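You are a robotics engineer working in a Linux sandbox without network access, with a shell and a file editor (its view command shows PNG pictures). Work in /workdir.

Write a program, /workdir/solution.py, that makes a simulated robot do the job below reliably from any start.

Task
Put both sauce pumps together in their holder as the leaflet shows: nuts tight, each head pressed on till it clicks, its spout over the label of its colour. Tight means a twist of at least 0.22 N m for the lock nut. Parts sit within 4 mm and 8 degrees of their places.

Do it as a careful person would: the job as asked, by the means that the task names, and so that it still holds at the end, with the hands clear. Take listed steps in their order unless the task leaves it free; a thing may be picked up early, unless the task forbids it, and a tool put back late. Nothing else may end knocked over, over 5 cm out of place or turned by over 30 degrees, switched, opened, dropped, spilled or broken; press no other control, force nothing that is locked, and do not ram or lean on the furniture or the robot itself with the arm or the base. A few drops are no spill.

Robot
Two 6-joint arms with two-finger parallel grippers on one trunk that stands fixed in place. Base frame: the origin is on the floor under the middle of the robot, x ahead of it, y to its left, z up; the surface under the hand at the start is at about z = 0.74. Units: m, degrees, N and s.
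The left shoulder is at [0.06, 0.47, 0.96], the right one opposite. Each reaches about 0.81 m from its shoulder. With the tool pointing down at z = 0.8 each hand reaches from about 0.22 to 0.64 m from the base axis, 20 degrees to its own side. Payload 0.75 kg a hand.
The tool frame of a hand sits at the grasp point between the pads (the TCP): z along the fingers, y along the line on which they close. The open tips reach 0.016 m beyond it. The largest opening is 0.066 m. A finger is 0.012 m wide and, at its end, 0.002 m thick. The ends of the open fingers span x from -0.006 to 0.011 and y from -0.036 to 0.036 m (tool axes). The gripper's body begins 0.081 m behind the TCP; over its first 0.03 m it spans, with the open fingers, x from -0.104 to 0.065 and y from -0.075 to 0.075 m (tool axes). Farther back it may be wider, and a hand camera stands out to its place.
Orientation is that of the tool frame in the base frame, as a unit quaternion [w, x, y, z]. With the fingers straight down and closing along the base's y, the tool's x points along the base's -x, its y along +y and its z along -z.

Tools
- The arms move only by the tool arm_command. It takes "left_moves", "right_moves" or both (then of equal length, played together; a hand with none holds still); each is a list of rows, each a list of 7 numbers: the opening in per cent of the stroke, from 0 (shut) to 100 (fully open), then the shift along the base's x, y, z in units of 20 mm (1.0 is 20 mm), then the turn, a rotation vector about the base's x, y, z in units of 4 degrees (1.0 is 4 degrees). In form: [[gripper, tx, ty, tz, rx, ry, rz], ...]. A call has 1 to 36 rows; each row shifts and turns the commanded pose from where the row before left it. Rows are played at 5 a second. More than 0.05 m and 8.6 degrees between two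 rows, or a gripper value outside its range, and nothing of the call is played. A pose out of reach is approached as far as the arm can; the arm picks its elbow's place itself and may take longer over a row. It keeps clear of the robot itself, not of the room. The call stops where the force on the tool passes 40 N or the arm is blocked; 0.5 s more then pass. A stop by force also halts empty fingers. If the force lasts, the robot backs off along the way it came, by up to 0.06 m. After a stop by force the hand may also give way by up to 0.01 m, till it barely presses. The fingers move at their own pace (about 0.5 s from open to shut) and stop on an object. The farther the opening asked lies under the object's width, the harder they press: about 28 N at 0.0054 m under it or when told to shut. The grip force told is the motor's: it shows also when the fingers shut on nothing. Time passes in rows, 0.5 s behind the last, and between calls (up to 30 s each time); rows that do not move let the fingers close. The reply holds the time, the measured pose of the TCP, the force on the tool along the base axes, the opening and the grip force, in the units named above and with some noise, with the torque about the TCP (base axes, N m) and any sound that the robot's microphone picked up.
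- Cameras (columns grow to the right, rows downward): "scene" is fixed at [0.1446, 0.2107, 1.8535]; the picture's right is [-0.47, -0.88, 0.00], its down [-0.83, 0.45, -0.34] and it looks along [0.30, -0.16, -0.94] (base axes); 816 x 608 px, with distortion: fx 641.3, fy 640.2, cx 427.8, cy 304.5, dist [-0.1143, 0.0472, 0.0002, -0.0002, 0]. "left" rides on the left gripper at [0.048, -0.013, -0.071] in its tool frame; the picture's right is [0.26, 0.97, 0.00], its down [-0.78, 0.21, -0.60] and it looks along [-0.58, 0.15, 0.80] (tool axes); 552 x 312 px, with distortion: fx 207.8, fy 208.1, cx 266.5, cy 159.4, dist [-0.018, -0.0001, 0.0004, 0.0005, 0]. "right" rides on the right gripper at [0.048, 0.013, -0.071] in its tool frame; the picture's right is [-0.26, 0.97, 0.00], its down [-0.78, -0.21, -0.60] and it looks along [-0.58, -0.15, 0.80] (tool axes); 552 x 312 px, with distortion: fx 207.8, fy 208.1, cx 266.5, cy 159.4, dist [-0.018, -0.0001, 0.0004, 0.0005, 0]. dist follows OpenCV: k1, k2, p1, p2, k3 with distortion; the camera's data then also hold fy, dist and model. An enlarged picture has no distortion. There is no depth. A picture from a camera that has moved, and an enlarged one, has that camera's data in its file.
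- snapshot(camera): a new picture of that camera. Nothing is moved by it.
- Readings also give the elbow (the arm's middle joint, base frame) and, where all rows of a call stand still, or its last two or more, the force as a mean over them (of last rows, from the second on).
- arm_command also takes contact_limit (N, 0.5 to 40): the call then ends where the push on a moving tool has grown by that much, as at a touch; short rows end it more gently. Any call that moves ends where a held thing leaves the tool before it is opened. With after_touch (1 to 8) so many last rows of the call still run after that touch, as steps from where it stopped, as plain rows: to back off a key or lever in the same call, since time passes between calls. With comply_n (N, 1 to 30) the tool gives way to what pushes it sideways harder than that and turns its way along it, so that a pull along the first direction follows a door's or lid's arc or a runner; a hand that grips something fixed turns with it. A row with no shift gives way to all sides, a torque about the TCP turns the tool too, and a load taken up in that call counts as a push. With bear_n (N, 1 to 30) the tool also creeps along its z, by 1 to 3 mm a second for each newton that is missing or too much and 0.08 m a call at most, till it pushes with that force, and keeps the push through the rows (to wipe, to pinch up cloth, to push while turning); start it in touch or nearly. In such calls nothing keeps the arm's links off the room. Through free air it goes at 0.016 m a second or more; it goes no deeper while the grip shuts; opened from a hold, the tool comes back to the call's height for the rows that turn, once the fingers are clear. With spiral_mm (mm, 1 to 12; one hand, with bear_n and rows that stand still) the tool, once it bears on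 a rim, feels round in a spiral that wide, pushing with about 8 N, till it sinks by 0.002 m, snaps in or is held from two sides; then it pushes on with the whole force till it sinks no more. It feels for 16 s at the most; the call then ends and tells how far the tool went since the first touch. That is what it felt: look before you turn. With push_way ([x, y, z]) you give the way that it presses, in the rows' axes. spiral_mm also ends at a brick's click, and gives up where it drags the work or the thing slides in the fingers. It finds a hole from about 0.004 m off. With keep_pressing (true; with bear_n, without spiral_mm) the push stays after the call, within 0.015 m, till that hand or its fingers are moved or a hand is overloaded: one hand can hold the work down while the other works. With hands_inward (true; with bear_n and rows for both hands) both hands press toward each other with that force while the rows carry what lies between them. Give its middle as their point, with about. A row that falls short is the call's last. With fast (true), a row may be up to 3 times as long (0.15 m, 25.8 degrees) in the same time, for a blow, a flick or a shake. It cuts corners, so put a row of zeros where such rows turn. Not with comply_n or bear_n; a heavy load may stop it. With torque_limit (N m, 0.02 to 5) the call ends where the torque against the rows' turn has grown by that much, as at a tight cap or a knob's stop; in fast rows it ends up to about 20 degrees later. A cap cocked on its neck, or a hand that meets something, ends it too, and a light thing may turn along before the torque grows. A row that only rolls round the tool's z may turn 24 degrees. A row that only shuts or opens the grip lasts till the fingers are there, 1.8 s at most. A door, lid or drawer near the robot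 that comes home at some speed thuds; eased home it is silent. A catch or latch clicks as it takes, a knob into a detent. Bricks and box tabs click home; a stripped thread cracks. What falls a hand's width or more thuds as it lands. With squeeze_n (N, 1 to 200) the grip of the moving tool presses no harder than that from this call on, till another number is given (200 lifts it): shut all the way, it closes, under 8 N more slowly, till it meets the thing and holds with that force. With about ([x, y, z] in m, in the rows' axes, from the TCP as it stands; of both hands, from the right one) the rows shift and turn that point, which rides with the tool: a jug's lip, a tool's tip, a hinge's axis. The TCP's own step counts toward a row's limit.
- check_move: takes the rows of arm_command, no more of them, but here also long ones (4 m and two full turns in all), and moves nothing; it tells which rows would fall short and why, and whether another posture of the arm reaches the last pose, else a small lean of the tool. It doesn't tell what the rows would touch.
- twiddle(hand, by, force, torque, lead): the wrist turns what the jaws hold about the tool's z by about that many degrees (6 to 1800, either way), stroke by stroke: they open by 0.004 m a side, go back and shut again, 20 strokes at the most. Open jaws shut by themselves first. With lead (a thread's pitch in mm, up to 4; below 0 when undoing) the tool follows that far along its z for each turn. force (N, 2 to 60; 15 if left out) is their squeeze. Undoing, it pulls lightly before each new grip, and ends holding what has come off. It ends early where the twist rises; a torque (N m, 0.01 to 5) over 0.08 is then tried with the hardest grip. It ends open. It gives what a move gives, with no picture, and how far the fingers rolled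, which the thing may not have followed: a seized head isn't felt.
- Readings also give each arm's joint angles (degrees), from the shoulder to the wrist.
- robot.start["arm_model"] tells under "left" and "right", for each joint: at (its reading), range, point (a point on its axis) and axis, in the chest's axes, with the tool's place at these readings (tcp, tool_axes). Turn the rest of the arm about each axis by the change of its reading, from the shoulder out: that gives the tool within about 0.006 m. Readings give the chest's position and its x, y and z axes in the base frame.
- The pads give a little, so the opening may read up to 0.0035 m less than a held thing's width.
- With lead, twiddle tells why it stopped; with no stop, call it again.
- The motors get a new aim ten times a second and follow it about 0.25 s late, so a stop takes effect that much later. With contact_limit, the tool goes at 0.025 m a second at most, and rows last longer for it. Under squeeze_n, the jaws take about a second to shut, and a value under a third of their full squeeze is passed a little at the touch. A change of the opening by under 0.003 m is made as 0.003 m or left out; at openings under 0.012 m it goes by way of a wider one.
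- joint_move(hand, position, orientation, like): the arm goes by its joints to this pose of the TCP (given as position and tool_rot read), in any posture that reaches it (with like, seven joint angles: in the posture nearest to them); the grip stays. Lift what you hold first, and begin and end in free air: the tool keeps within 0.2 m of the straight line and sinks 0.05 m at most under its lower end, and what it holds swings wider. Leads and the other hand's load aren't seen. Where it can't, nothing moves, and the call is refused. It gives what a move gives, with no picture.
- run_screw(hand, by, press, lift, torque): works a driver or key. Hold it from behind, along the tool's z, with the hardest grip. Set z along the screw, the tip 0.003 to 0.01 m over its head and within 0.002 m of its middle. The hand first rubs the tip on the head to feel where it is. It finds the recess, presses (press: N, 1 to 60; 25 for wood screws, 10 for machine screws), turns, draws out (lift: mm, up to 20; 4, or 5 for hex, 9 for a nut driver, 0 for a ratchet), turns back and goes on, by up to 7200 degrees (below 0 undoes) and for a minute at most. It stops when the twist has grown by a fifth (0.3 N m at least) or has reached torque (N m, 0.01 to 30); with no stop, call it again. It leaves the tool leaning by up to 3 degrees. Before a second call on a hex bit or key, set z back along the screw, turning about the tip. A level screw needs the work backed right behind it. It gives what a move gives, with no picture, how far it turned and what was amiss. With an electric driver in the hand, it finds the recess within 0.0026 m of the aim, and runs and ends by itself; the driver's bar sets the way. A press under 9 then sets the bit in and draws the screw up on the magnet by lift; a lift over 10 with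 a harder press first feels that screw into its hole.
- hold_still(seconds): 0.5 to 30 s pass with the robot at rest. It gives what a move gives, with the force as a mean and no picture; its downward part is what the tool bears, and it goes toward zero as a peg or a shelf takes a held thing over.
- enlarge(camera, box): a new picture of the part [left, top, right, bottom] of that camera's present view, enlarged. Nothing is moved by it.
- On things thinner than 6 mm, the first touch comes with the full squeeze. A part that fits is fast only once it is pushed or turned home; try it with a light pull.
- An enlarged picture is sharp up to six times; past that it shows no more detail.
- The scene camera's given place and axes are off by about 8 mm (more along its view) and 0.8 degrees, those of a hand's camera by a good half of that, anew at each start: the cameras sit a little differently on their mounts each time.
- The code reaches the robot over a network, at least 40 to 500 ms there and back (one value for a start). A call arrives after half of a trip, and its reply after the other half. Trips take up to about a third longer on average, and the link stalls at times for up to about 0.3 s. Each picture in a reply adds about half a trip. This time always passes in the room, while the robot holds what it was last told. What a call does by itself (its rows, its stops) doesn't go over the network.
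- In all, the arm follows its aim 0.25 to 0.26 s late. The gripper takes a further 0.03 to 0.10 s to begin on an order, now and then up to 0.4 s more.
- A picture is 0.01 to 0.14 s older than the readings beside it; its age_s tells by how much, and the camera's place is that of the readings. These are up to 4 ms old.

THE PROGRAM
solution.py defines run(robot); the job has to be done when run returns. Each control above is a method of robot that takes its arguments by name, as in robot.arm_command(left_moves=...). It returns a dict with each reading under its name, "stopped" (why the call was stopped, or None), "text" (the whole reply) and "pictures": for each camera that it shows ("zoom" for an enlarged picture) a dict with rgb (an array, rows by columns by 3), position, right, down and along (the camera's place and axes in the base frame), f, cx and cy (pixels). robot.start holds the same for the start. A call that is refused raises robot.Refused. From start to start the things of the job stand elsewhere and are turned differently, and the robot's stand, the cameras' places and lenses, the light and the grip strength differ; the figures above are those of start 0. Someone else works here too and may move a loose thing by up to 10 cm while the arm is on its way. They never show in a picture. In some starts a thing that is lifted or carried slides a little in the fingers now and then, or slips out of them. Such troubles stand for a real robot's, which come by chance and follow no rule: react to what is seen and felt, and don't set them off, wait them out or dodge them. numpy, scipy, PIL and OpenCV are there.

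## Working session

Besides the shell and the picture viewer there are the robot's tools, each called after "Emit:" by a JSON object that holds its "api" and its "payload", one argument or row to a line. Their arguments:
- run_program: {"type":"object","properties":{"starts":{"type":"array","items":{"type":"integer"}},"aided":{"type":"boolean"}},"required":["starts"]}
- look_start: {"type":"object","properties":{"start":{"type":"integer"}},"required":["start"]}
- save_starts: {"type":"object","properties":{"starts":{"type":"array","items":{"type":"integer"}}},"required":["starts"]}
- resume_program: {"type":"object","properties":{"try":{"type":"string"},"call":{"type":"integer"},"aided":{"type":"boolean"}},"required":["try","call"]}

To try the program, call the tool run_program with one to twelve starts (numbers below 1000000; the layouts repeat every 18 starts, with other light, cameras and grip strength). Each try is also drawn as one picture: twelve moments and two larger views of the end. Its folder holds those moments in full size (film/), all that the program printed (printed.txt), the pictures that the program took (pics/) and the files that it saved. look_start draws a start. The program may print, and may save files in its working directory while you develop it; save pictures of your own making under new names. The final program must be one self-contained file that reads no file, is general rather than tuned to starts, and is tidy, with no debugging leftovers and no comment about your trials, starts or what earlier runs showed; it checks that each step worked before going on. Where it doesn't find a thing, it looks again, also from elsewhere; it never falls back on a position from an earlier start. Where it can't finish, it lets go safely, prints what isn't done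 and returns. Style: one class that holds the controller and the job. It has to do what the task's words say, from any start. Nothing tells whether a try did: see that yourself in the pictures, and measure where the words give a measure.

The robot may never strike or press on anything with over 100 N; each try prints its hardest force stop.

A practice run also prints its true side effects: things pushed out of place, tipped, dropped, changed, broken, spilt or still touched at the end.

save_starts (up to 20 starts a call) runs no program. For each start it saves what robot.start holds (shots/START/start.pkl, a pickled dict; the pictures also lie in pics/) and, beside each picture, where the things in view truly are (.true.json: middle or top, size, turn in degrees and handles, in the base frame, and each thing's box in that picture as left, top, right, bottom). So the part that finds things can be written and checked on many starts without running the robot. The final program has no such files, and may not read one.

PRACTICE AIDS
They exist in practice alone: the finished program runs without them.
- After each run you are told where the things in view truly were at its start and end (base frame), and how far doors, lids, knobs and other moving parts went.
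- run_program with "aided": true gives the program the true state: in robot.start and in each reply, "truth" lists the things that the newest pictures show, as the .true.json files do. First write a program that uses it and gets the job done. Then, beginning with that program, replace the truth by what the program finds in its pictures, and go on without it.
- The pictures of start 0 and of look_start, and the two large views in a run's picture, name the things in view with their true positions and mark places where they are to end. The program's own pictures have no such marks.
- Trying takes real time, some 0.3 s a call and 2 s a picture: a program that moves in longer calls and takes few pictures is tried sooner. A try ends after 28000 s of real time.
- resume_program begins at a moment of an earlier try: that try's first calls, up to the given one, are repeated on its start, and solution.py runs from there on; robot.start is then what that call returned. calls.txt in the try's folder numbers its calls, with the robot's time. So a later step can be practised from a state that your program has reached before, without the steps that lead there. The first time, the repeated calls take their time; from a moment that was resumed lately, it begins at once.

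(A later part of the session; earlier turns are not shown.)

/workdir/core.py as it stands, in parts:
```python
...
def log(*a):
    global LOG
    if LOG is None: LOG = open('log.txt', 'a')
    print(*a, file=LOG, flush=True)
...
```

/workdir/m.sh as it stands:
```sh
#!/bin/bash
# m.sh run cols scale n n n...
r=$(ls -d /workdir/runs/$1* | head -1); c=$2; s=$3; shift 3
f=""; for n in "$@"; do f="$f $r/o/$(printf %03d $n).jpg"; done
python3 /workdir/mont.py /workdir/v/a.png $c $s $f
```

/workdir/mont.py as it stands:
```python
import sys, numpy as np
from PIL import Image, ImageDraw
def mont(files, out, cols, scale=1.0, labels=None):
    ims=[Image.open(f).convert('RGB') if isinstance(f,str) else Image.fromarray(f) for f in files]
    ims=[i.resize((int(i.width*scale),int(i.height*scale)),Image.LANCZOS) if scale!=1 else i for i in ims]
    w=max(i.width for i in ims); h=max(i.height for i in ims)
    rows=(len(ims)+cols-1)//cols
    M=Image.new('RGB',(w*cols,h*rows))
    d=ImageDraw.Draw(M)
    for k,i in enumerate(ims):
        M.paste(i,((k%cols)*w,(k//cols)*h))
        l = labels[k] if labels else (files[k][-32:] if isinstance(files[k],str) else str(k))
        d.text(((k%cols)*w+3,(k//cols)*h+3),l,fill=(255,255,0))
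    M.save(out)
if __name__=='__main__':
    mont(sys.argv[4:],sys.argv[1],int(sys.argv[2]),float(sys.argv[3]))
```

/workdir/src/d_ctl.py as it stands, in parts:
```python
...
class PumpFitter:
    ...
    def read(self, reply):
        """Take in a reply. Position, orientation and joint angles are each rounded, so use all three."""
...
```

```bash
cd /workdir && cat > t1.py <<'EOF'
import glob,re,collections
rows=collections.defaultdict(list)
for d in sorted(glob.glob('runs/029_*')+glob.glob('runs/032_*')+glob.glob('runs/035_*')):
    L=open(d+'/log.txt').read().split('\n'); k=0
    for i,l in enumerate(L):
        if 'hold cost' in l: k=0
        if l.startswith('      colour'):
            m=re.match(r'\s+look (\d+) (\w) ([a-z ]+?) (none|[\d.]+ n\d+ s[\d.]+)\s*(\[.*?\])?\s*(T\[.*\])?',L[i-1])
            moved='moved' in L[i-2]
            err=None
            if m[6]:
                v=m[6][2:].split(); err=max(abs(int(v[0])),abs(int(v[1])))
            bad='not where' in L[i+1]
            rows[(m[3],k)].append((m[4],float(l.split()[1]),err,moved,bad,d[5:8]+'_'+d[-3:],m[1])); k+=1
import numpy as np
for key in sorted(rows):
    R=rows[key]; good=[r for r in R if (r[2] is None or r[2]<14) and not r[4]]; wrong=[r for r in R if r not in good]
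    s=np.array([float(r[0].split()[0]) if r[0]!='none' else 0 for r in good]); n=np.array([int(r[0].split()[1][1:]) if r[0]!='none' else 0 for r in good]); c=np.array([r[1] for r in good])
    print(key,len(good),'support',np.percentile(s,[0,3,10,50]).round(2),'n',np.percentile(n,[0,10,50]).round(),'colour',np.percentile(c,[0,10,50]).round(2),'moved',sum(r[3] for r in good))
    for r in wrong: print('      ',r)
EOF
python3 t1.py
```

```text
('ball', 0) 66 support [0.96 0.96 0.97 0.99] n [32. 32. 32.] colour [0.81 0.88 0.89] moved 0
('ball', 1) 66 support [0.84 0.86 0.89 0.95] n [32. 32. 32.] colour [0.77 0.86 0.89] moved 0
('barrel', 0) 58 support [0.7  0.78 0.8  0.83] n [79. 88. 94.] colour [0.85 0.87 0.9 ] moved 0
('barrel', 1) 58 support [0.76 0.78 0.8  0.84] n [ 94.  96. 102.] colour [0.86 0.88 0.91] moved 0
('collar', 0) 44 support [0.87 0.92 0.93 0.96] n [57. 57. 57.] colour [0.89 0.89 0.89] moved 0
       ('0.35 n57 s2.8', 0.0, 66, False, True, '035_366', '551')
('collar', 1) 44 support [0.74 0.77 0.82 0.92] n [57. 57. 57.] colour [0.89 0.89 0.89] moved 0
('cover', 0) 59 support [0.82 0.83 0.86 0.93] n [113. 119. 134.] colour [0.67 0.86 0.88] moved 0
       ('0.44 n136 s2.5', 0.38, 67, False, True, '029_189', '88')
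       ('0.45 n135 s4.6', 0.43, 53, False, True, '035_369', '91')
('cover', 1) 59 support [0.74 0.79 0.83 0.87] n [102. 119. 134.] colour [0.57 0.63 0.75] moved 0
('jar', 0) 58 support [0.75 0.81 0.83 0.91] n [32. 37. 83.] colour [0.67 0.77 0.83] moved 0
       ('0.83 n42 s3.7', 0.4, 95, True, False, '029_180', '65')
       ('none', 0.59, 30, False, True, '029_184', '64')
       ('none', 0.78, 20, False, True, '029_187', '42')
       ('0.55 n57 s4.0', 0.86, 34, False, True, '032_209', '78')
       ('0.40 n86 s2.8', 0.36, 92, False, True, '035_374', '65')
       ('0.68 n25 s3.0', 0.81, 50, True, False, '035_375', '92')
       ('0.69 n41 s3.3', 0.81, 48, True, False, '035_375', '99')
       ('0.61 n39 s3.3', 0.89, 52, False, False, '035_375', '106')
       ('0.47 n36 s1.4', 0.78, 52, False, True, '035_375', '116')
('jar', 1) 58 support [0.71 0.74 0.76 0.83] n [30. 41. 77.] colour [0.7 0.8 0.9] moved 1
       ('0.54 n42 s2.6', 0.27, 95, False, True, '029_180', '67')
       ('none', 0.63, 52, False, False, '035_375', '94')
       ('0.51 n36 s1.5', 0.82, 52, False, False, '035_375', '101')
       ('0.53 n40 s1.1', 0.78, 52, False, False, '035_375', '108')
('nut', 0) 24 support [0.83 0.84 0.85 0.9 ] n [52. 54. 58.] colour [0.89 0.89 0.89] moved 0
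       ('0.39 n59 s2.8', 0.45, 81, False, True, '029_181', '388')
       ('0.90 n59 s0.9', 0.89, 456, False, False, '029_181', '557')
       ('0.95 n57 s1.5', 0.89, 77, False, False, '029_190', '348')
       ('0.93 n59 s1.6', 0.89, 77, False, False, '029_190', '371')
       ('0.85 n59 s1.0', 0.89, 468, False, False, '029_190', '493')
       ('0.95 n49 s1.6', 0.86, 73, False, False, '029_191', '392')
       ('0.93 n55 s1.8', 0.89, 73, False, False, '029_191', '415')
       ('0.89 n59 s1.3', 0.89, 446, False, False, '029_192', '566')
       ('0.84 n59 s1.9', 0.89, 73, False, False, '029_195', '375')
       ('0.83 n59 s1.4', 0.89, 77, False, False, '029_196', '321')
       ('0.93 n59 s1.9', 0.89, 79, False, False, '032_199', '384')
       ('0.90 n59 s1.5', 0.85, 74, False, False, '032_209', '406')
       ('0.95 n60 s1.2', 0.89, 446, False, False, '032_210', '502')
       ('0.93 n59 s2.2', 0.89, 76, False, False, '032_215', '356')
       ('0.87 n54 s1.8', 0.89, 81, False, False, '035_360', '359')
       ('0.92 n60 s1.6', 0.89, 74, False, False, '035_362', '356')
       ('0.87 n59 s2.0', 0.89, 76, False, False, '035_364', '383')
       ('0.93 n55 s1.8', 0.86, 79, False, False, '035_365', '338')
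       ('0.85 n59 s1.6', 0.89, 76, False, False, '035_366', '332')
       ('0.80 n59 s1.5', 0.89, 80, False, False, '035_367', '397')
       ('0.90 n52 s1.4', 0.89, 76, False, False, '035_368', '393')
       ('0.92 n59 s1.5', 0.89, 73, False, False, '035_369', '378')
       ('0.81 n59 s2.3', 0.89, 82, False, False, '035_373', '374')
       ('0.89 n59 s1.3', 0.89, 73, False, False, '035_374', '353')
       ('0.89 n53 s0.9', 0.89, 452, False, False, '035_375', '552')
       ('0.93 n51 s1.7', 0.74, 77, False, False, '035_377', '351')
('nut', 1) 22 support [0.72 0.75 0.83 0.89] n [55. 56. 58.] colour [0.  0.3 0.6] moved 0
       ('0.93 n59 s0.8', 0.88, 456, False, False, '029_181', '559')
       ('0.92 n59 s1.5', 0.18, 77, False, True, '029_190', '350')
       ('0.95 n59 s1.4', 0.17, 77, False, True, '029_190', '373')
       ('0.87 n58 s1.0', 0.89, 468, False, False, '029_190', '495')
       ('0.84 n54 s1.7', 0.04, 73, False, True, '029_191', '394')
       ('0.86 n59 s1.1', 0.28, 73, False, False, '029_191', '417')
       ('0.82 n58 s1.5', 0.18, 3, False, True, '029_192', '385')
       ('0.86 n54 s1.9', 0.21, 3, False, True, '029_192', '409')
       ('0.94 n59 s1.0', 0.89, 447, False, False, '029_192', '568')
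       ('0.83 n58 s1.8', 0.65, 73, False, False, '029_195', '377')
       ('0.80 n59 s1.2', 0.88, 77, False, False, '029_196', '323')
       ('0.91 n59 s1.5', 0.34, 79, False, False, '032_199', '386')
       ('0.93 n55 s1.0', 0.12, 74, False, False, '032_209', '408')
       ('0.87 n56 s1.4', 0.89, 446, False, False, '032_210', '504')
       ('0.85 n59 s1.3', 0.0, 76, False, False, '032_215', '358')
       ('0.84 n57 s1.7', 0.63, 81, False, False, '035_360', '361')
       ('0.84 n56 s1.0', 0.59, 74, False, False, '035_362', '358')
       ('0.88 n59 s1.6', 0.01, 76, False, False, '035_364', '385')
       ('0.90 n59 s1.8', 0.0, 79, False, False, '035_365', '340')
       ('0.85 n58 s1.1', 0.89, 76, False, False, '035_366', '334')
       ('0.85 n59 s1.4', 0.89, 80, False, False, '035_367', '399')
       ('0.86 n55 s1.7', 0.45, 76, False, False, '035_368', '395')
       ('0.86 n59 s1.0', 0.23, 73, False, False, '035_369', '380')
       ('0.77 n59 s1.8', 0.84, 82, False, False, '035_373', '376')
       ('0.86 n59 s1.1', 0.43, 73, False, False, '035_374', '355')
       ('0.89 n57 s1.7', 0.89, 451, False, False, '035_375', '554')
       ('0.94 n59 s1.6', 0.0, 77, False, False, '035_377', '353')
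('plunger', 0) 44 support [0.84 0.85 0.86 0.92] n [35. 44. 63.] colour [0.88 0.92 0.94] moved 1
       ('0.39 n51 s4.2', 0.26, 77, False, True, '035_368', '347')
       ('0.32 n63 s1.8', 0.35, 75, False, True, '035_369', '333')
       ('0.40 n63 s0.9', 0.35, 89, False, True, '035_373', '325')
       ('0.26 n59 s2.0', 0.3, 134, False, True, '035_375', '395')
('plunger', 1) 44 support [0.81 0.82 0.86 0.92] n [45. 60. 63.] colour [0.79 0.88 0.94] moved 0
('red head', 0) 21 support [0.77 0.78 0.79 0.83] n [ 96. 100. 105.] colour [0.91 0.91 0.92] moved 0
('red head', 1) 21 support [0.81 0.82 0.84 0.88] n [103. 108. 117.] colour [0.92 0.92 0.93] moved 0
('spring', 0) 65 support [0.6  0.65 0.7  0.83] n [ 31.  53. 182.] colour [0.45 0.52 0.71] moved 2
       ('0.57 n57 s2.3', 0.83, 13, False, True, '029_180', '338')
       ('0.60 n55 s1.8', 0.93, 9, False, True, '029_184', '337')
       ('0.55 n36 s1.1', 0.79, 5, False, True, '029_186', '274')
('spring', 1) 65 support [0.64 0.66 0.72 0.83] n [ 32.  48. 188.] colour [0.27 0.42 0.66] moved 1
('yellow head', 0) 23 support [0.65 0.67 0.73 0.85] n [ 87.  97. 108.] colour [0.89 0.91 0.92] moved 6
       ('0.55 n122 s3.7', 0.94, None, False, True, '032_209', '764')
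       ('0.58 n124 s3.9', 0.94, None, False, True, '032_209', '785')
('yellow head', 1) 23 support [0.65 0.71 0.76 0.85] n [ 98. 107. 115.] colour [0.91 0.92 0.94] moved 3
```

```bash
cd /workdir && ./m.sh 035_start375 2 0.8 092 094 099 106 && sed -n 100,125p runs/035_start375/log.txt | cut -c1-160
```

```text
./m.sh: line 4: printf: 092: invalid octal number
./m.sh: line 4: printf: 094: invalid octal number
./m.sh: line 4: printf: 099: invalid octal number
Traceback (most recent call last):
  File "/workdir/mont.py", line 16, in <module>
    mont(sys.argv[4:],sys.argv[1],int(sys.argv[2]),float(sys.argv[3]))
    ~~~~^^^^^^^^^^^^^^^^^^^^^^^^^^^^^^^^^^^^^^^^^^^^^^^^^^^^^^^^^^^^^^
  File "/workdir/mont.py", line 4, in mont
    ims=[Image.open(f).convert('RGB') if isinstance(f,str) else Image.fromarray(f) for f in files]
         ~~~~~~~~~~^^^
FileNotFoundError: [Errno 2] No such file or directory: '/workdir/runs/035_start375/o/000.jpg'
```

View /workdir/v/a.png

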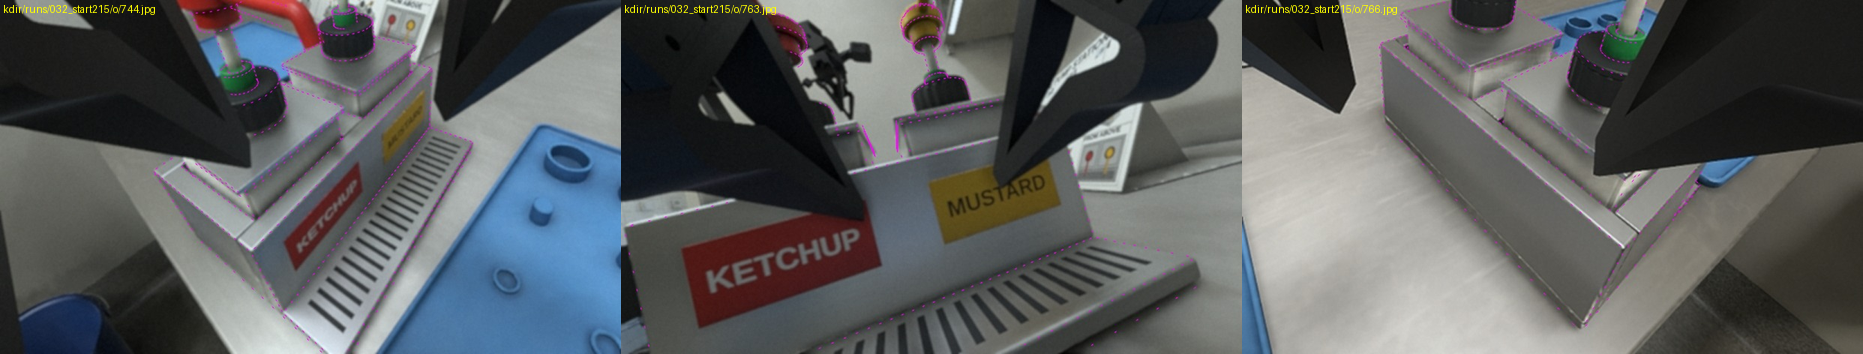

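```bash
cd /workdir; ls; wc src/*.py; cat mk.sh ap.sh; cat src/e2_job.py
```

```text
ap.sh
core.py
dims.py
ed.py
fa.py
fb.pkl
fb.py
fc.py
fd.py
fe.pkl
fe.py
ff.py
fg.py
fh.py
fi.py
job.py
kin.py
lib0.py
m.sh
meas.py
mk.sh
mock.py
mont.py
old
pics
runs
s0.pkl
s21.pkl
shapes.py
shots
solution.py
src
start0
t1.py
t10.py
t11.py
t12.py
t13.py
t14.py
t15.py
t2.py
t3.py
t4.py
t5.py
t6.py
t7.py
t8.py
t9.py
v
vis.py
   182    805   5390 src/a_geom.py
   239   1703  11425 src/b_shapes.py
    38    187   1712 src/bn.py
   231   1586  11475 src/c_vision.py
   484   3263  25671 src/d_ctl.py
    86    617   5333 src/dev.py
   658   4254  36639 src/e2_job.py
   126    788   7086 src/e_job.py
     4      3     47 src/f_run.py
    28    166   1516 src/fr.py
    14     41    483 src/pb.py
    12     78    560 src/probe.py
     5     26    331 src/sv.py
     7     13    152 src/x.py
  2114  13530 107820 total
#!/bin/bash
cd /workdir
if [ "$1" = final ]; then cat src/a_geom.py src/b_shapes.py src/c_vision.py src/d_ctl.py src/e_job.py src/e2_job.py src/f_run.py > solution.py
else cat src/a_geom.py src/b_shapes.py src/c_vision.py src/d_ctl.py src/e_job.py src/e2_job.py src/dev.py > core.py; cat core.py src/${1:-x}.py > solution.py; fi
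python3 -c "import ast;ast.parse(open('solution.py').read())"
#!/bin/bash
cd /workdir; python3 -c "
import sys; sys.path.insert(0,'/workdir'); exec(open('/tmp/e1.py').read())" && ./mk.sh $1

    # ------------------------------------------------------------ bringing the holder within reach

    def overreach(self, T, limit):
        """How far the pockets of the holder at T lie beyond that distance from the shoulders."""
        pockets = apply(T, [(pump.x, 0, 0) for pump in self.pumps])
        return max(0, *(norm((pockets - arm.points[1])[:, :2]).max() - limit for arm in self.arms))

    def effort(self, arm, G, shift, force):
        """A cost for shoving by shift from the tool pose G with that force.

        The soft arm's command has to run ahead of it, but neither too far nor into the trunk."""
        cost = self.strain(arm, G) + self.strain(arm, pose(shift) @ G)
        if cost > 20:
            return 100
        q = self.joints_for(arm, pose(shift) @ G, arm.q)
        J = jacobian(*chain(arm, q)[1:], G[:3, 3] + shift)[:3]
        lead = J @ (force * unit(shift) @ J / STIFFNESS)
        rear = apply(G, np.r_[hand_points(0.), [[0, 0, -.2]]])[:, 0].min() + min(shift[0] + lead[0], -.005)
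        return cost + (max(norm(lead) - .055, 0) / .006) ** 2 + (max(TRUNK - rear, 0) / .005) ** 2 + 100 * (q[1] > 66 * DEG)

    def shove(self, arm, shift, lift=0.):
        """Move the hand, and the holder with it, by shift with just the force that this takes.

        Lifting a gripped wall a little takes weight off the holder's foot. Gives the shift made."""
        start, way, made, push, up = self.tool(arm), unit(shift), np.zeros(3), 2., 1000 * lift
        for _ in range(45):
            ahead = min(made @ way + .01, norm(shift))
            G = pose(ahead * way + lift * UP) @ start
            self.bear(arm, self.joints_for(arm, G, arm.q), push * way + up * UP, G[:3, 3])
            log('   shove %.1f %.1f' % (push, up), gap(self.tool(arm), start) * S, self.reply[arm.name + '_force'], arm.lag / DEG)
            made = (self.tool(arm) - start)[:3, 3]
            push, up = push + 80 * (ahead - made @ way), np.clip(up + 400 * (lift - made[2]), 0, 4000 * lift)
            if made @ way > norm(shift) - .005 or push > 22 or self.stop:
                break
        self.bear(arm, self.joints_for(arm, raised(self.tool(arm), -lift), arm.q), np.zeros(3), self.tool(arm)[:3, 3])
        return made * [1, 1, 0]

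    def holder_moved(self, arm, T):
        """The arm has moved the holder to about T. Have the other one see where it is."""
        self.suppose(self.holder, T, (.008, .0003, .03 * DEG, 5 * DEG))
        self.check_holder(self.other(arm))

    def way_home(self, T):
        """The shift and the turn that would take the holder from T back to where it stood."""
        home = self.holder.home
        return (apply(home, HOLDER_MIDDLE) - apply(T, HOLDER_MIDDLE)) * [1, 1, 0], gap(home, T)[5]

    def misplaced(self, T):
        """How far the holder at T is out of place, a turn of 30 degrees counting as 0.05."""
        shift, angle = self.way_home(T)
        return np.hypot(norm(shift), .05 * angle / (30 * DEG))

    def free_way(self):
        """A test of whether the holder gets to a pose without coming near the trays or the loose parts."""
        holder = self.holder
        taken = np.concatenate([self.trays, *(self.points_of(thing) for thing in self.things[1:] if thing.on is None)])
        least = min(.012, clearance(taken, [(holder.shape, holder.T)])) - .001
        return lambda T: all(clearance(taken, [(holder.shape, between(holder.T, T, s))]) > least for s in (1, .5))

    def plan_drag(self):
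        """The least shift that brings the pockets within reach and is easy to undo."""
        T, steps, free = self.holder.T, np.arange(-.136, .137, .008), self.free_way()
        sideways = heading(wrap(bearing(T[:, 0]), np.pi / 2) + np.pi / 2)
        room_behind = max(self.points_of(self.holder)[:, 0].min() - .26, .001)

        def cost(shift):
            end = pose(shift) @ T
            return norm(shift) + 5 * self.overreach(end, .685) + 3 * max(abs(self.way_home(end)[0] @ sideways) - .03, 0)
        shifts = sorted(np.stack(np.meshgrid(steps, steps, [0.]), -1).reshape(-1, 3), key=cost)
        return next(shift for shift in shifts if shift[0] > -room_behind and free(pose(shift) @ T))

    def drag(self, shift, tired):
        """Take the holder by a wall and pull it by shift, if may be not with the tired arm. Gives the arm used."""
        holder, options = self.holder, []
        for arm, (point, along), tilt in product(self.arms, WALLS, np.array([25, 35, 45]) * DEG):
            for hold in (aimed(point, yaw, tilt, .004) for yaw in (along, along + np.pi)):
                G, lever_arm = holder.T @ hold, holder.T[:3, :3] @ point
                cost = self.strain(arm, raised(G, .03)) + self.effort(arm, G, shift, DRAGGING_FORCE) + tilt + 3 * (arm is tired)
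                cost += (np.cross(lever_arm, unit(shift))[2] / .015) ** 2 - 20 * lever_arm @ unit(shift)
                cost += 100 * (self.room(arm, pose(shift) @ G, .05, self.bodies([holder])) < .015)
                options.append((cost, (arm, hold)))
        arm, hold = best(options)
        log('drag', shift * 1000, arm.name, hold[:3, 3] * 1000, min(o[0] for o in options))
        self.park(self.other(arm))
        arm.opening = .05
        self.travel(arm, raised(holder.T @ hold, .04))
        self.look(arm, [holder])
        self.glide(arm, raised(holder.T @ hold, .006))
        self.settle_at(arm, lambda: holder.T @ hold, .002, .004)
        self.set_grip(arm, 0, squeeze_n=200)
        made = self.shove(arm, shift, lift=.004) if .01 < arm.width < .03 else np.zeros(3)
        self.set_grip(arm, .05)
        self.rise(arm, .06)
        self.holder_moved(arm, pose(made) @ holder.T)
        log('dragged', made * 1000, gap(holder.T, holder.home) * S, truth_of(self, holder), self.overreach(holder.T, .6))
        return arm

    def draw_holder_near(self):
        """Pull the holder no farther than it takes for both arms to reach both pockets."""
        arm = None
        for _ in range(4):
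            shift = self.plan_drag() if self.overreach(self.holder.T, .694) else np.zeros(3)
            if norm(shift) < .01:
                break
            arm = self.drag(shift, arm)
        if self.overreach(self.holder.T, .71):
            raise RuntimeError('the holder could not be brought within reach')

    def pushed(self, point, shift):
        """Where the holder ends when that point is pushed by shift, and the share of its friction that this takes."""
        middle = apply(self.holder.T, HOLDER_MIDDLE)
        aside = np.cross(point - middle, unit(shift))[2] / FOOT_RADIUS
        share = 1 / np.hypot(1, aside)
        return about(middle, np.r_[shift, 0, 0, norm(shift) * aside / FOOT_RADIUS] * share ** 2) @ self.holder.T, share

    def plan_push(self, friction):
        """The arm, tool pose, point and shift of the push that brings the holder nearest to its place.

        The fingertips slide on the holder's sides, so it can only be pushed square to one of them."""
        T, others, free, options = self.holder.T, self.bodies([self.holder]), self.free_way(), [(100, None)]
        for (inward, middle, span), aside, length in product(SIDES, (-1, -.5, 0, .5, 1), (.025, .05, .08)):
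            way = T[:3, :3] @ heading(inward)
            point = apply(T, middle) + aside * span * np.cross(UP, way)
            end, share = self.pushed(point, length * way)
            if self.misplaced(end) > self.misplaced(T) - .15 * length or not free(end):
                continue
            for swerve, tilt in product(np.arange(-45, 46, 15) * DEG, np.arange(20, 61, 10) * DEG):
                G = aimed(point - .008 * way, bearing(way) + swerve, tilt, .0183) @ pose(-PAD)
                hand = apply(G, hand_points(0.))
                if clearance(hand, self.bodies()) > .002 and clearance(hand, others) > .012:
                    cost = 100 * self.misplaced(end) + swerve ** 2 + tilt
                    options += [(cost + self.effort(arm, G, length * way, share * friction), (arm, G, point, length * way))
                                for arm in self.arms]
        if best(options):  # log
            arm, G, point, shift = best(options)  # log
            log('  touch', arm.name, shift * 1000, apply(inv(T), point) * 1000, round(facing(G) / DEG), round(180 - lean(G) / DEG), min(o[0] for o in options), self.effort(arm, G, shift, friction * self.pushed(point, shift)[1]))
        return best(options)

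    def push_holder_back(self):
        """Push the holder with shut fingers till it stands near where it stood."""
        holder, friction = self.holder, PUSHING_FORCE
        for _ in range(7):
            log('push back', self.way_home(holder.T)[0] * 1000, self.way_home(holder.T)[1] / DEG)
            plan = self.misplaced(holder.T) > .043 and self.plan_push(friction)
            if not plan:
                return
            (arm, G, point, shift), planned = plan, holder.T
            way = unit(shift)
            self.check_holder(arm)
            G = pose(-.008 * way) @ holder.T @ inv(planned) @ G
            arm.opening = 0
            self.travel(arm, raised(G, .07))
            self.glide(arm, G, pace=.012)
            if self.stop:
                raise RuntimeError(f'the {arm.name} hand met something beside the holder')
            made = max(self.shove(arm, shift + .016 * way) @ way - .014, .001)
            friction *= 1.15 if made < norm(shift) / 2 else 1
            self.glide(arm, raised(pose(-.02 * way) @ self.tool(arm), .02))
            self.set_grip(arm, .066)
            expected = self.pushed(point, made * way)[0]  # log
            self.holder_moved(arm, self.pushed(point, made * way)[0])
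            log('pushed', made, gap(holder.T, expected) * S, truth_of(self, holder))

    # ------------------------------------------------------------ taking a part

    def arm_for(self, kind):
        return self.left if kind in ('jar', 'cover') else self.right

    def grasp(self, kind, yaw, tilt):
        """The tool pose, in a round part's frame, that has the part between the middles of the pads."""
        return aimed(UP * WAYS[kind].height, yaw, tilt, WAYS[kind].depth) @ pose(-PAD)

    def holds(self, kind):
        """Tool poses, in the part's frame, at which it may be taken, each with a cost."""
        way, yaws = WAYS[kind], np.arange(0, 360, 10) * DEG
        if kind == 'jar':
            return [(3 * abs(tilt - way.tilts[0]), pose(yaw=yaw) @ aimed((0, side, way.height), 0, tilt, way.depth))
                    for yaw, side, tilt in product(yaws[::9], (-.0443, .0443), way.tilts)]
        return [(3 * abs(tilt - way.tilts[0]), self.grasp(kind, yaw, tilt))
                for yaw, tilt in product(yaws, way.tilts) if 'head' not in kind or abs(wrap(yaw, np.pi)) < SPOUT_ASIDE]

    def placing(self, arm, kind, pump, hold, known):
        """The best turn for setting a part in with that hold, after its cost. Costs are kept in known."""
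        way, seat, options = WAYS[kind], self.seat(kind, pump), []
        others = self.bodies([arm.load, self.holder, *pump.parts.values()])
        for yaw in np.arange(0, 360, 90 if kind in ('jar', 'cover') else 10) * DEG:
            G = seat @ pose(yaw=yaw) @ hold
            key = tuple(np.round(G[:3] * 500).astype(int).flat)
            if key not in known:
                known[key] = max(self.strain(arm, raised(G, .014)), self.strain(arm, raised(G, -way.travel)))
                if known[key] < 120:
                    near = clearance(apply(raised(G, -way.travel), hand_points(way.gape)), others)
                    known[key] += (max(.02 - near, 0) / .006) ** 2
            left_to_turn = abs(wrap(yaw - SPOUT_WAY)) if 'head' in kind else 0
            options.append((known[key] + min(5 * left_to_turn, .6) + .2 * left_to_turn, yaw))
        return min(options)

    def choose_hold(self, arm, parts, pump, attempt=0):
        """The handiest of the parts and the hold for it. Later attempts lean to other holds."""
        options, known, chance = [], {}, np.random.default_rng(attempt)
        for part in parts:
            way, others = WAYS[part.kind], self.bodies([part, *(pump.parts.values() if self.over_seat(part, pump) else ())])
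            for cost, hold in self.holds(part.kind):
                G = part.T @ hold
                cost += max(self.strain(arm, G), self.strain(arm, raised(G, .04))) + min(attempt, 2) * .4 * chance.random()
                if cost < 20:
                    near = min(self.room(arm, raised(G, up), way.gape, others) for up in (0, .03))
                    cost += (max(.015 - near, 0) / .005) ** 2
                    cost += self.placing(arm, part.kind, pump, hold, known)[0] if part.kind != 'ball' else 8 * lean(-hold)
                    options += [(cost, (part, hold))] * bool(near > .002 and cost < 100)
        if not options:
            raise RuntimeError(f'the {parts[0].kind} is out of reach')
        log('  hold cost %.1f tilt %.0f' % (min(o[0] for o in options), 180 - lean(best(options)[1]) / DEG))
        return best(options)

    def over_seat(self, part, pump):
        return norm(gap(self.where(part), self.seat(part.kind, pump))[:2]) < .02

    def confirm(self, arm, part, close=False):
        """See that the part still stands where the hand is going."""
        memory = self.remember()
        seen = self.look(arm, [part])[0]
        colour = tinted([self.view], part.shape.spots, part.T)[0]
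        log('      colour %.2f' % colour)
        if not (seen or colour > .5 if close else seen and colour > .25):
            self.recall(memory)
            part.lost = True
            raise RuntimeError(f'the {part.kind} is not where it was')
< truncated lines 305-451 >
...], gap(self.tool(arm), goal(0)) * S, trim / DEG, arm.width)
            aside, depth = self.offset(head, pump)
            if clicked or self.stop or aside > .007 or force > 12 and depth < .003:
                break
        self.bear(arm, upright(), np.zeros(3), self.tool(arm)[:3, 3])
        self.loosen(head, (.001, .002, 2 * DEG, 1 * DEG))
        self.jostle(pump)
        seen = self.look_at_joint(self.other(arm), head, pump)[1]
        log('  pressed', clicked, seen, np.array(self.offset(head, pump)) * 1000)
        if not (clicked or seen and self.offset(head, pump)[1] > HEAD.mouth - HEAD.rest - .002):
            raise RuntimeError(f'the {head.kind} did not click')

    def put_in_place(self, part, pump, T):
        """Note that the part, last seen at T, has come to rest in the pump."""
        way = WAYS[part.kind]
        bed = self.member(way.bed, pump)
        yaw = bearing((inv(self.where(bed)) @ T)[:, 0]) if 'head' in part.kind else 0.
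        part.home = pose((pump.x * (part.kind == 'jar'), 0, way.rest), yaw=yaw)
        self.suppose(part, self.where(bed) @ part.home, way.play, bed)
        pump.parts[part.kind] = part

    def take_back(self, part, pump, lost):
        """Note that the part is not in its place after all."""
        del pump.parts[part.kind]
        self.suppose(part, self.where(part), (.002, .001, 1 * DEG, 2 * DEG))
        part.home, part.lost = None, lost

    def let_go(self, arm, part, pump):
        """Open the fingers, draw back and see that the part has come to rest in its place."""
        T, helper = self.where(part), self.other(arm)
        arm.load = None
        self.set_grip(arm, WAYS[part.kind].gape)
        self.suppose(part, T, STILL)
        self.rise(arm, .045)
        if part.kind == 'spring':
            part.shape = spring_model(part.phase)
        if part.kind in ('ball', 'spring') and all(self.look_at_joint(eye, part, pump, STILL)[1] for eye in (helper, arm)):
            raise RuntimeError(f'the {part.kind} did not drop into the barrel')
        self.put_in_place(part, pump, T)
        if part.kind not in ('ball', 'spring') and 'head' not in part.kind:
            self.jostle(pump)
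            seen = any([self.look_at_joint(eye, part, pump, STUCK)[1] for eye in (helper, arm)])
            if not seen:
                self.watch(helper, T[:3, 3], facing(self.tool(arm)) + 40 * DEG)
                seen = self.look_at_joint(helper, part, pump, STUCK)[1]
            miss = gap(part.T, part.home)
            log('  seated', seen, miss * S)
            if not seen or norm(miss[:2]) > .005 or abs(miss[2]) > .0035 or norm(miss[3:5]) > 4 * DEG:
                self.take_back(part, pump, not seen)
                raise RuntimeError(f'the {part.kind} did not come to rest in its place')

    def back_off(self, arm):
        """Open the empty hand and take it up and clear."""
        self.set_grip(arm, max(arm.opening, min(arm.width + .02, .066)))
        self.rise(arm, .04)

    def fit_part(self, kind, pump):
        """Take a part of that kind and set it in, trying again after whatever goes wrong."""
        arm, trouble = self.arm_for(kind), None
        for attempt in range(6):
            try:
                if trouble and arm.load is not None:
                    self.lift_clear(arm, pump)
                elif trouble:
                    self.back_off(arm)
                if arm.load is None:
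                    parts = [part for part in self.parts[kind] if part.home is None]
                    if not any([not part.lost or self.find_again(part) for part in parts]):
                        break
                    if norm(gap(self.tool(self.other(arm)), self.holder.T)[:2]) < .17:
                        self.park(self.other(arm))
                    parts = [part for part in parts if not part.lost]
                    parts = [part for part in parts if self.over_seat(part, pump)] or parts
                    self.pick(arm, *self.choose_hold(arm, parts, pump, attempt), pump)
                part = arm.load
                goal = self.bring(arm, part, pump, attempt)
                self.line_up(arm, part, pump, goal)
                self.enter(arm, part, pump, goal)
                if 'head' in kind:
                    self.press_on(arm, part, pump, goal)
                self.let_go(arm, part, pump)
                return
            except RuntimeError as error:
                trouble = error
                log('TROUBLE', error)
        raise trouble or RuntimeError(f'the {kind} was not found again')

    # ------------------------------------------------------------ turning nuts and heads

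    def grasp_in_place(self, part, yaw, tilt):
        return pose(self.where(part)[:3, 3]) @ self.grasp(part.kind, yaw, tilt)

    def turning_ranges(self, part, pump):
        """For each arm and tilt, the unbroken ranges of yaws through which the hand can turn the part."""
        way, ranges = WAYS[part.kind], []
        others = self.bodies([self.holder, *pump.parts.values()])
        for arm, tilt in product(self.arms, np.array([25, 30, 35, 40]) * DEG):
            def free(yaw):
                G = self.grasp_in_place(part, yaw, tilt)
                return stretch(arm, G) < REACH - .006 and self.room(arm, G, way.gape, others) > .012
            for usable, yaws in groupby(self.radial(arm, self.where(part)[:3, 3]) + np.arange(-55, 56, 5) * DEG, free):
                if usable:
                    ranges.append((arm, tilt, list(yaws)))
        if not ranges:
            raise RuntimeError(f'the {part.kind} is out of reach')
        return ranges

    def reach_round(self, arm, part, pump, yaw, tilt):
        """Bring the open fingers down round a part that is in place."""
        def goal(height=0.):
            return self.within_reach(arm, raised(self.grasp_in_place(part, yaw, tilt), height))
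        if norm(gap(self.tool(self.other(arm)), goal())[:2]) < .3:
            self.park(self.other(arm))
        arm.opening = WAYS[part.kind].gape
        self.travel(arm, goal(.045))
        self.jostle(pump)
        if not self.look(arm, [pump.parts['cover'], part])[1]:
            raise RuntimeError(f'the {part.kind} could not be seen')
        self.glide(arm, goal(.02), goal(.006))
        self.settle_at(arm, goal, .0012, .0025)

    def swing(self, arm, part, yaw, tilt, sink=0., pace=8 * DEG, **options):
        """Turn the hand round the part to that yaw. Gives how far it has turned."""
        first, path = facing(self.tool(arm)), [arm.q]
        angle = wrap(yaw - first)
        for s in eased(3 + int(1.5 * abs(angle) / pace)):
            path.append(self.joints_for(arm, raised(self.grasp_in_place(part, first + s * angle, tilt), -sink), path[-1]))
        self.follow(arm, path[1:], **options)
        return wrap(facing(self.tool(arm)) - first)

    def screw(self, arm, nut, yaw, tilt, pace):
        """Turn the gripped nut till the hand is at that yaw, and note how far that has sunk it."""
        turned = -self.swing(arm, nut, yaw, tilt, .001, pace, trust=0)
        nut.home = pose(UP * max(nut.T[2, 3] - PITCH * turned / (2 * np.pi), NUT_SEAT))
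        nut.T = raised(nut.T, nut.home[2, 3] - nut.T[2, 3])
        return turned

    def twist_home(self, arm, nut, last, tilt):
        """Turn the gripped nut in short steps toward the yaw last, till it bears the twist. Gives the twists felt."""
        twists = [0.]
        while wrap(facing(self.tool(arm)) - last) > 0 and not self.stop and len(twists) < 20:
            turned = self.screw(arm, nut, facing(self.tool(arm)) - 8 * DEG, tilt, 8 * DEG)
            twists.append(self.twist[arm.name])
            log('   twist', '%.1f' % (turned / DEG), self.reply[arm.name + '_wrist_torque'], self.reply[arm.name + '_force'], arm.lag / DEG, arm.width, truth_of(self, nut))
            if min(twists[-2:]) > TWIST or sum(twist > TWIST / 2 for twist in twists) > 5:
                break
        return np.array(twists)

    def tighten(self, pump):
        """Run the nut down in long, light strokes, then twist it home with the full grip."""
        nut, gape = pump.parts['nut'], WAYS['nut'].gape
        arm, tilt, yaws = best((yaws[0] - yaws[-1] + tilt - .4 * (arm is self.right), (arm, tilt, yaws))
                               for arm, tilt, yaws in self.turning_ranges(nut, pump))
        log('  tighten', arm.name, tilt / DEG, yaws[0] / DEG, yaws[-1] / DEG)
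        self.reach_round(arm, nut, pump, yaws[-1], tilt)
        twists = np.zeros(2)
        for stroke in range(5 + int(1400 * DEG / max(yaws[-1] - yaws[0], 20 * DEG))):
            free = (nut.T[2, 3] - NUT_SEAT) / PITCH * 2 * np.pi - 20 * DEG
            final = free < 20 * DEG
            first = (yaws[-1] + 2 * yaws[len(yaws) // 2]) / 3 if final else yaws[-1]
            self.swing(arm, nut, first, tilt, trust=.5)
            if final:
                self.settle_at(arm, lambda: self.grasp_in_place(nut, first, tilt), .001, .002)
                self.set_grip(arm, 0, squeeze_n=200)
                twists = np.r_[twists, self.twist_home(arm, nut, yaws[0], tilt)]
                self.bear(arm, arm.q, np.zeros(3), nut.T[:3, 3])
            else:
                self.set_grip(arm, .048)
                turned = self.screw(arm, nut, max(yaws[0], first - free), tilt, 8 * DEG)
                log('   stroke', stroke, '%.0f of %.0f' % (turned / DEG, free / DEG), arm.width, self.reply[arm.name + '_wrist_torque'], truth_of(self, nut))
            self.set_grip(arm, gape)
            if stroke % 3 == 2 or free < 250 * DEG:
                self.jostle(pump)
                self.look(arm, [pump.parts['cover'], nut], slack=STUCK)
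            tight = twists[-2:].min() > TWIST or (twists > .85 * TWIST).sum() > 7
            if tight and nut.T[2, 3] < NUT_SEAT + .002:
                nut.home = pose(UP * NUT_SEAT)
                self.rise(arm, .08)
                return
        raise RuntimeError('the nut would not come tight')

    def aim_spout(self, pump, arm):
        """Have the arm look at the head, and turn it till its spout is over the label."""
        head = pump.parts[pump.colour + ' head']
        for _ in range(7):
            self.jostle(pump)
            self.loosen(head, (0, 0, 0, 3 * DEG))
            if not self.look(arm, [pump.parts['nut'], head], slack=(.002, .002, 2 * DEG, 20 * DEG))[1]:
                raise RuntimeError(f'the {head.kind} could not be seen')
            spout = bearing(self.where(head)[:, 0])
            error = wrap(bearing(self.holder.T[:, 0]) + SPOUT_WAY - spout)
            log('  spout error %.1f' % (error / DEG), truth_of(self, head))
            if abs(error) < 3 * DEG:
                return
            options = []
            for hand, tilt, yaws in self.turning_ranges(head, pump):
                for first, angle in product(yaws, (error, error - np.sign(error) * 2 * np.pi)):
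                    last, askew = np.clip(first + angle, yaws[0], yaws[-1]), abs(wrap(first - spout, np.pi))
                    if askew < SPOUT_ASIDE and abs(last - first) > DEG:
                        rest = abs(first + angle - last)
                        cost = min(20 * rest, 1) + rest + .3 * (askew + tilt + (hand is not arm))
                        options.append((cost, (hand, tilt, first, last)))
            if not options:
                break
            arm, tilt, first, last = best(options)
            log('  turn head', arm.name, tilt / DEG, first / DEG, last / DEG)
            self.reach_round(arm, head, pump, first, tilt)
            self.set_grip(arm, 0, squeeze_n=15)
            turned = self.swing(arm, head, facing(self.tool(arm)) + last - first, tilt, pace=6 * DEG, trust=0, torque_limit=.3)
            self.set_grip(arm, WAYS[head.kind].gape)
            head.T = head.T @ pose(yaw=turned)
            self.rise(arm, .04)
        raise RuntimeError(f'the spout of the {head.kind} could not be turned over its label')

    # ------------------------------------------------------------ the job

    def repeat(self, step, *arguments):
        """Do a step, trying again after a look at the holder if it goes wrong."""
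        for tries_left in (2, 1, 0):
            try:
                return step(*arguments)
            except RuntimeError as error:
                log('TROUBLE', error)
                if not tries_left:
                    raise
                for arm in self.arms:
                    self.back_off(arm)
                self.check_holder(self.arms[tries_left % 2])

    def check_spout(self, pump):
        point = self.where(pump.parts[pump.colour + ' head'])[:3, 3]
        arm = best((norm(point - arm.points[1]), arm) for arm in self.arms)
        self.park(self.other(arm))
        self.watch(arm, point, bearing(self.holder.T[:, 0]), (45, 55), .18)
        self.look(arm, [self.holder])
        self.aim_spout(pump, arm)

    def assemble(self):
        self.find_all()
        self.repeat(self.draw_holder_near)
        mark(self, 'found')
        for step in STEPS:
            shoulder = self.arm_for(step).points[1]
            for pump in sorted(self.pumps, key=lambda pump: -norm(apply(self.holder.T, (pump.x, 0, 0)) - shoulder)):
                self.fit_part(pump.colour + ' head' if step == 'head' else step, pump)
                if step == 'nut':
                    self.repeat(self.tighten, pump)
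                if step == 'head':
                    self.repeat(self.check_spout, pump)
                self.done.append((step, pump.colour))
                mark(self, step + '_' + pump.colour)
        self.repeat(self.push_holder_back)
        for pump in self.pumps:
            self.repeat(self.check_spout, pump)
        if norm(self.way_home(self.holder.T)[0]) > .05:
            raise RuntimeError('the holder could not be pushed back to its place')

    def clear_hands(self):
        """Put down what is held where it was taken, and move both hands away."""
        for arm in self.arms:
            try:
                part = arm.load
                if part is not None:
                    self.rise(arm, .06)
                    self.travel(arm, raised(arm.taken_at, .04))
                    self.approach(arm, arm.taken_at, .03, trust=0)
                    arm.load = None
                    self.suppose(part, self.where(part), NUDGE)
                self.back_off(arm)
                self.park(arm)
            except (RuntimeError, self.robot.Refused) as error:
                print(f'The {arm.name} hand could not be cleared: {error}.')

    def work(self):
        try:
            self.assemble()
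            print('Both pumps are put together.')
        except (RuntimeError, self.robot.Refused) as error:
            left = [f'{step} of the {colour} pump' for step in STEPS for colour in ('red', 'yellow')
                    if (step, colour) not in self.done]
            print(f'Stopped because {error}. Not done: {", ".join(left) or "the last checks"}.')
        finally:
            self.clear_hands()
```

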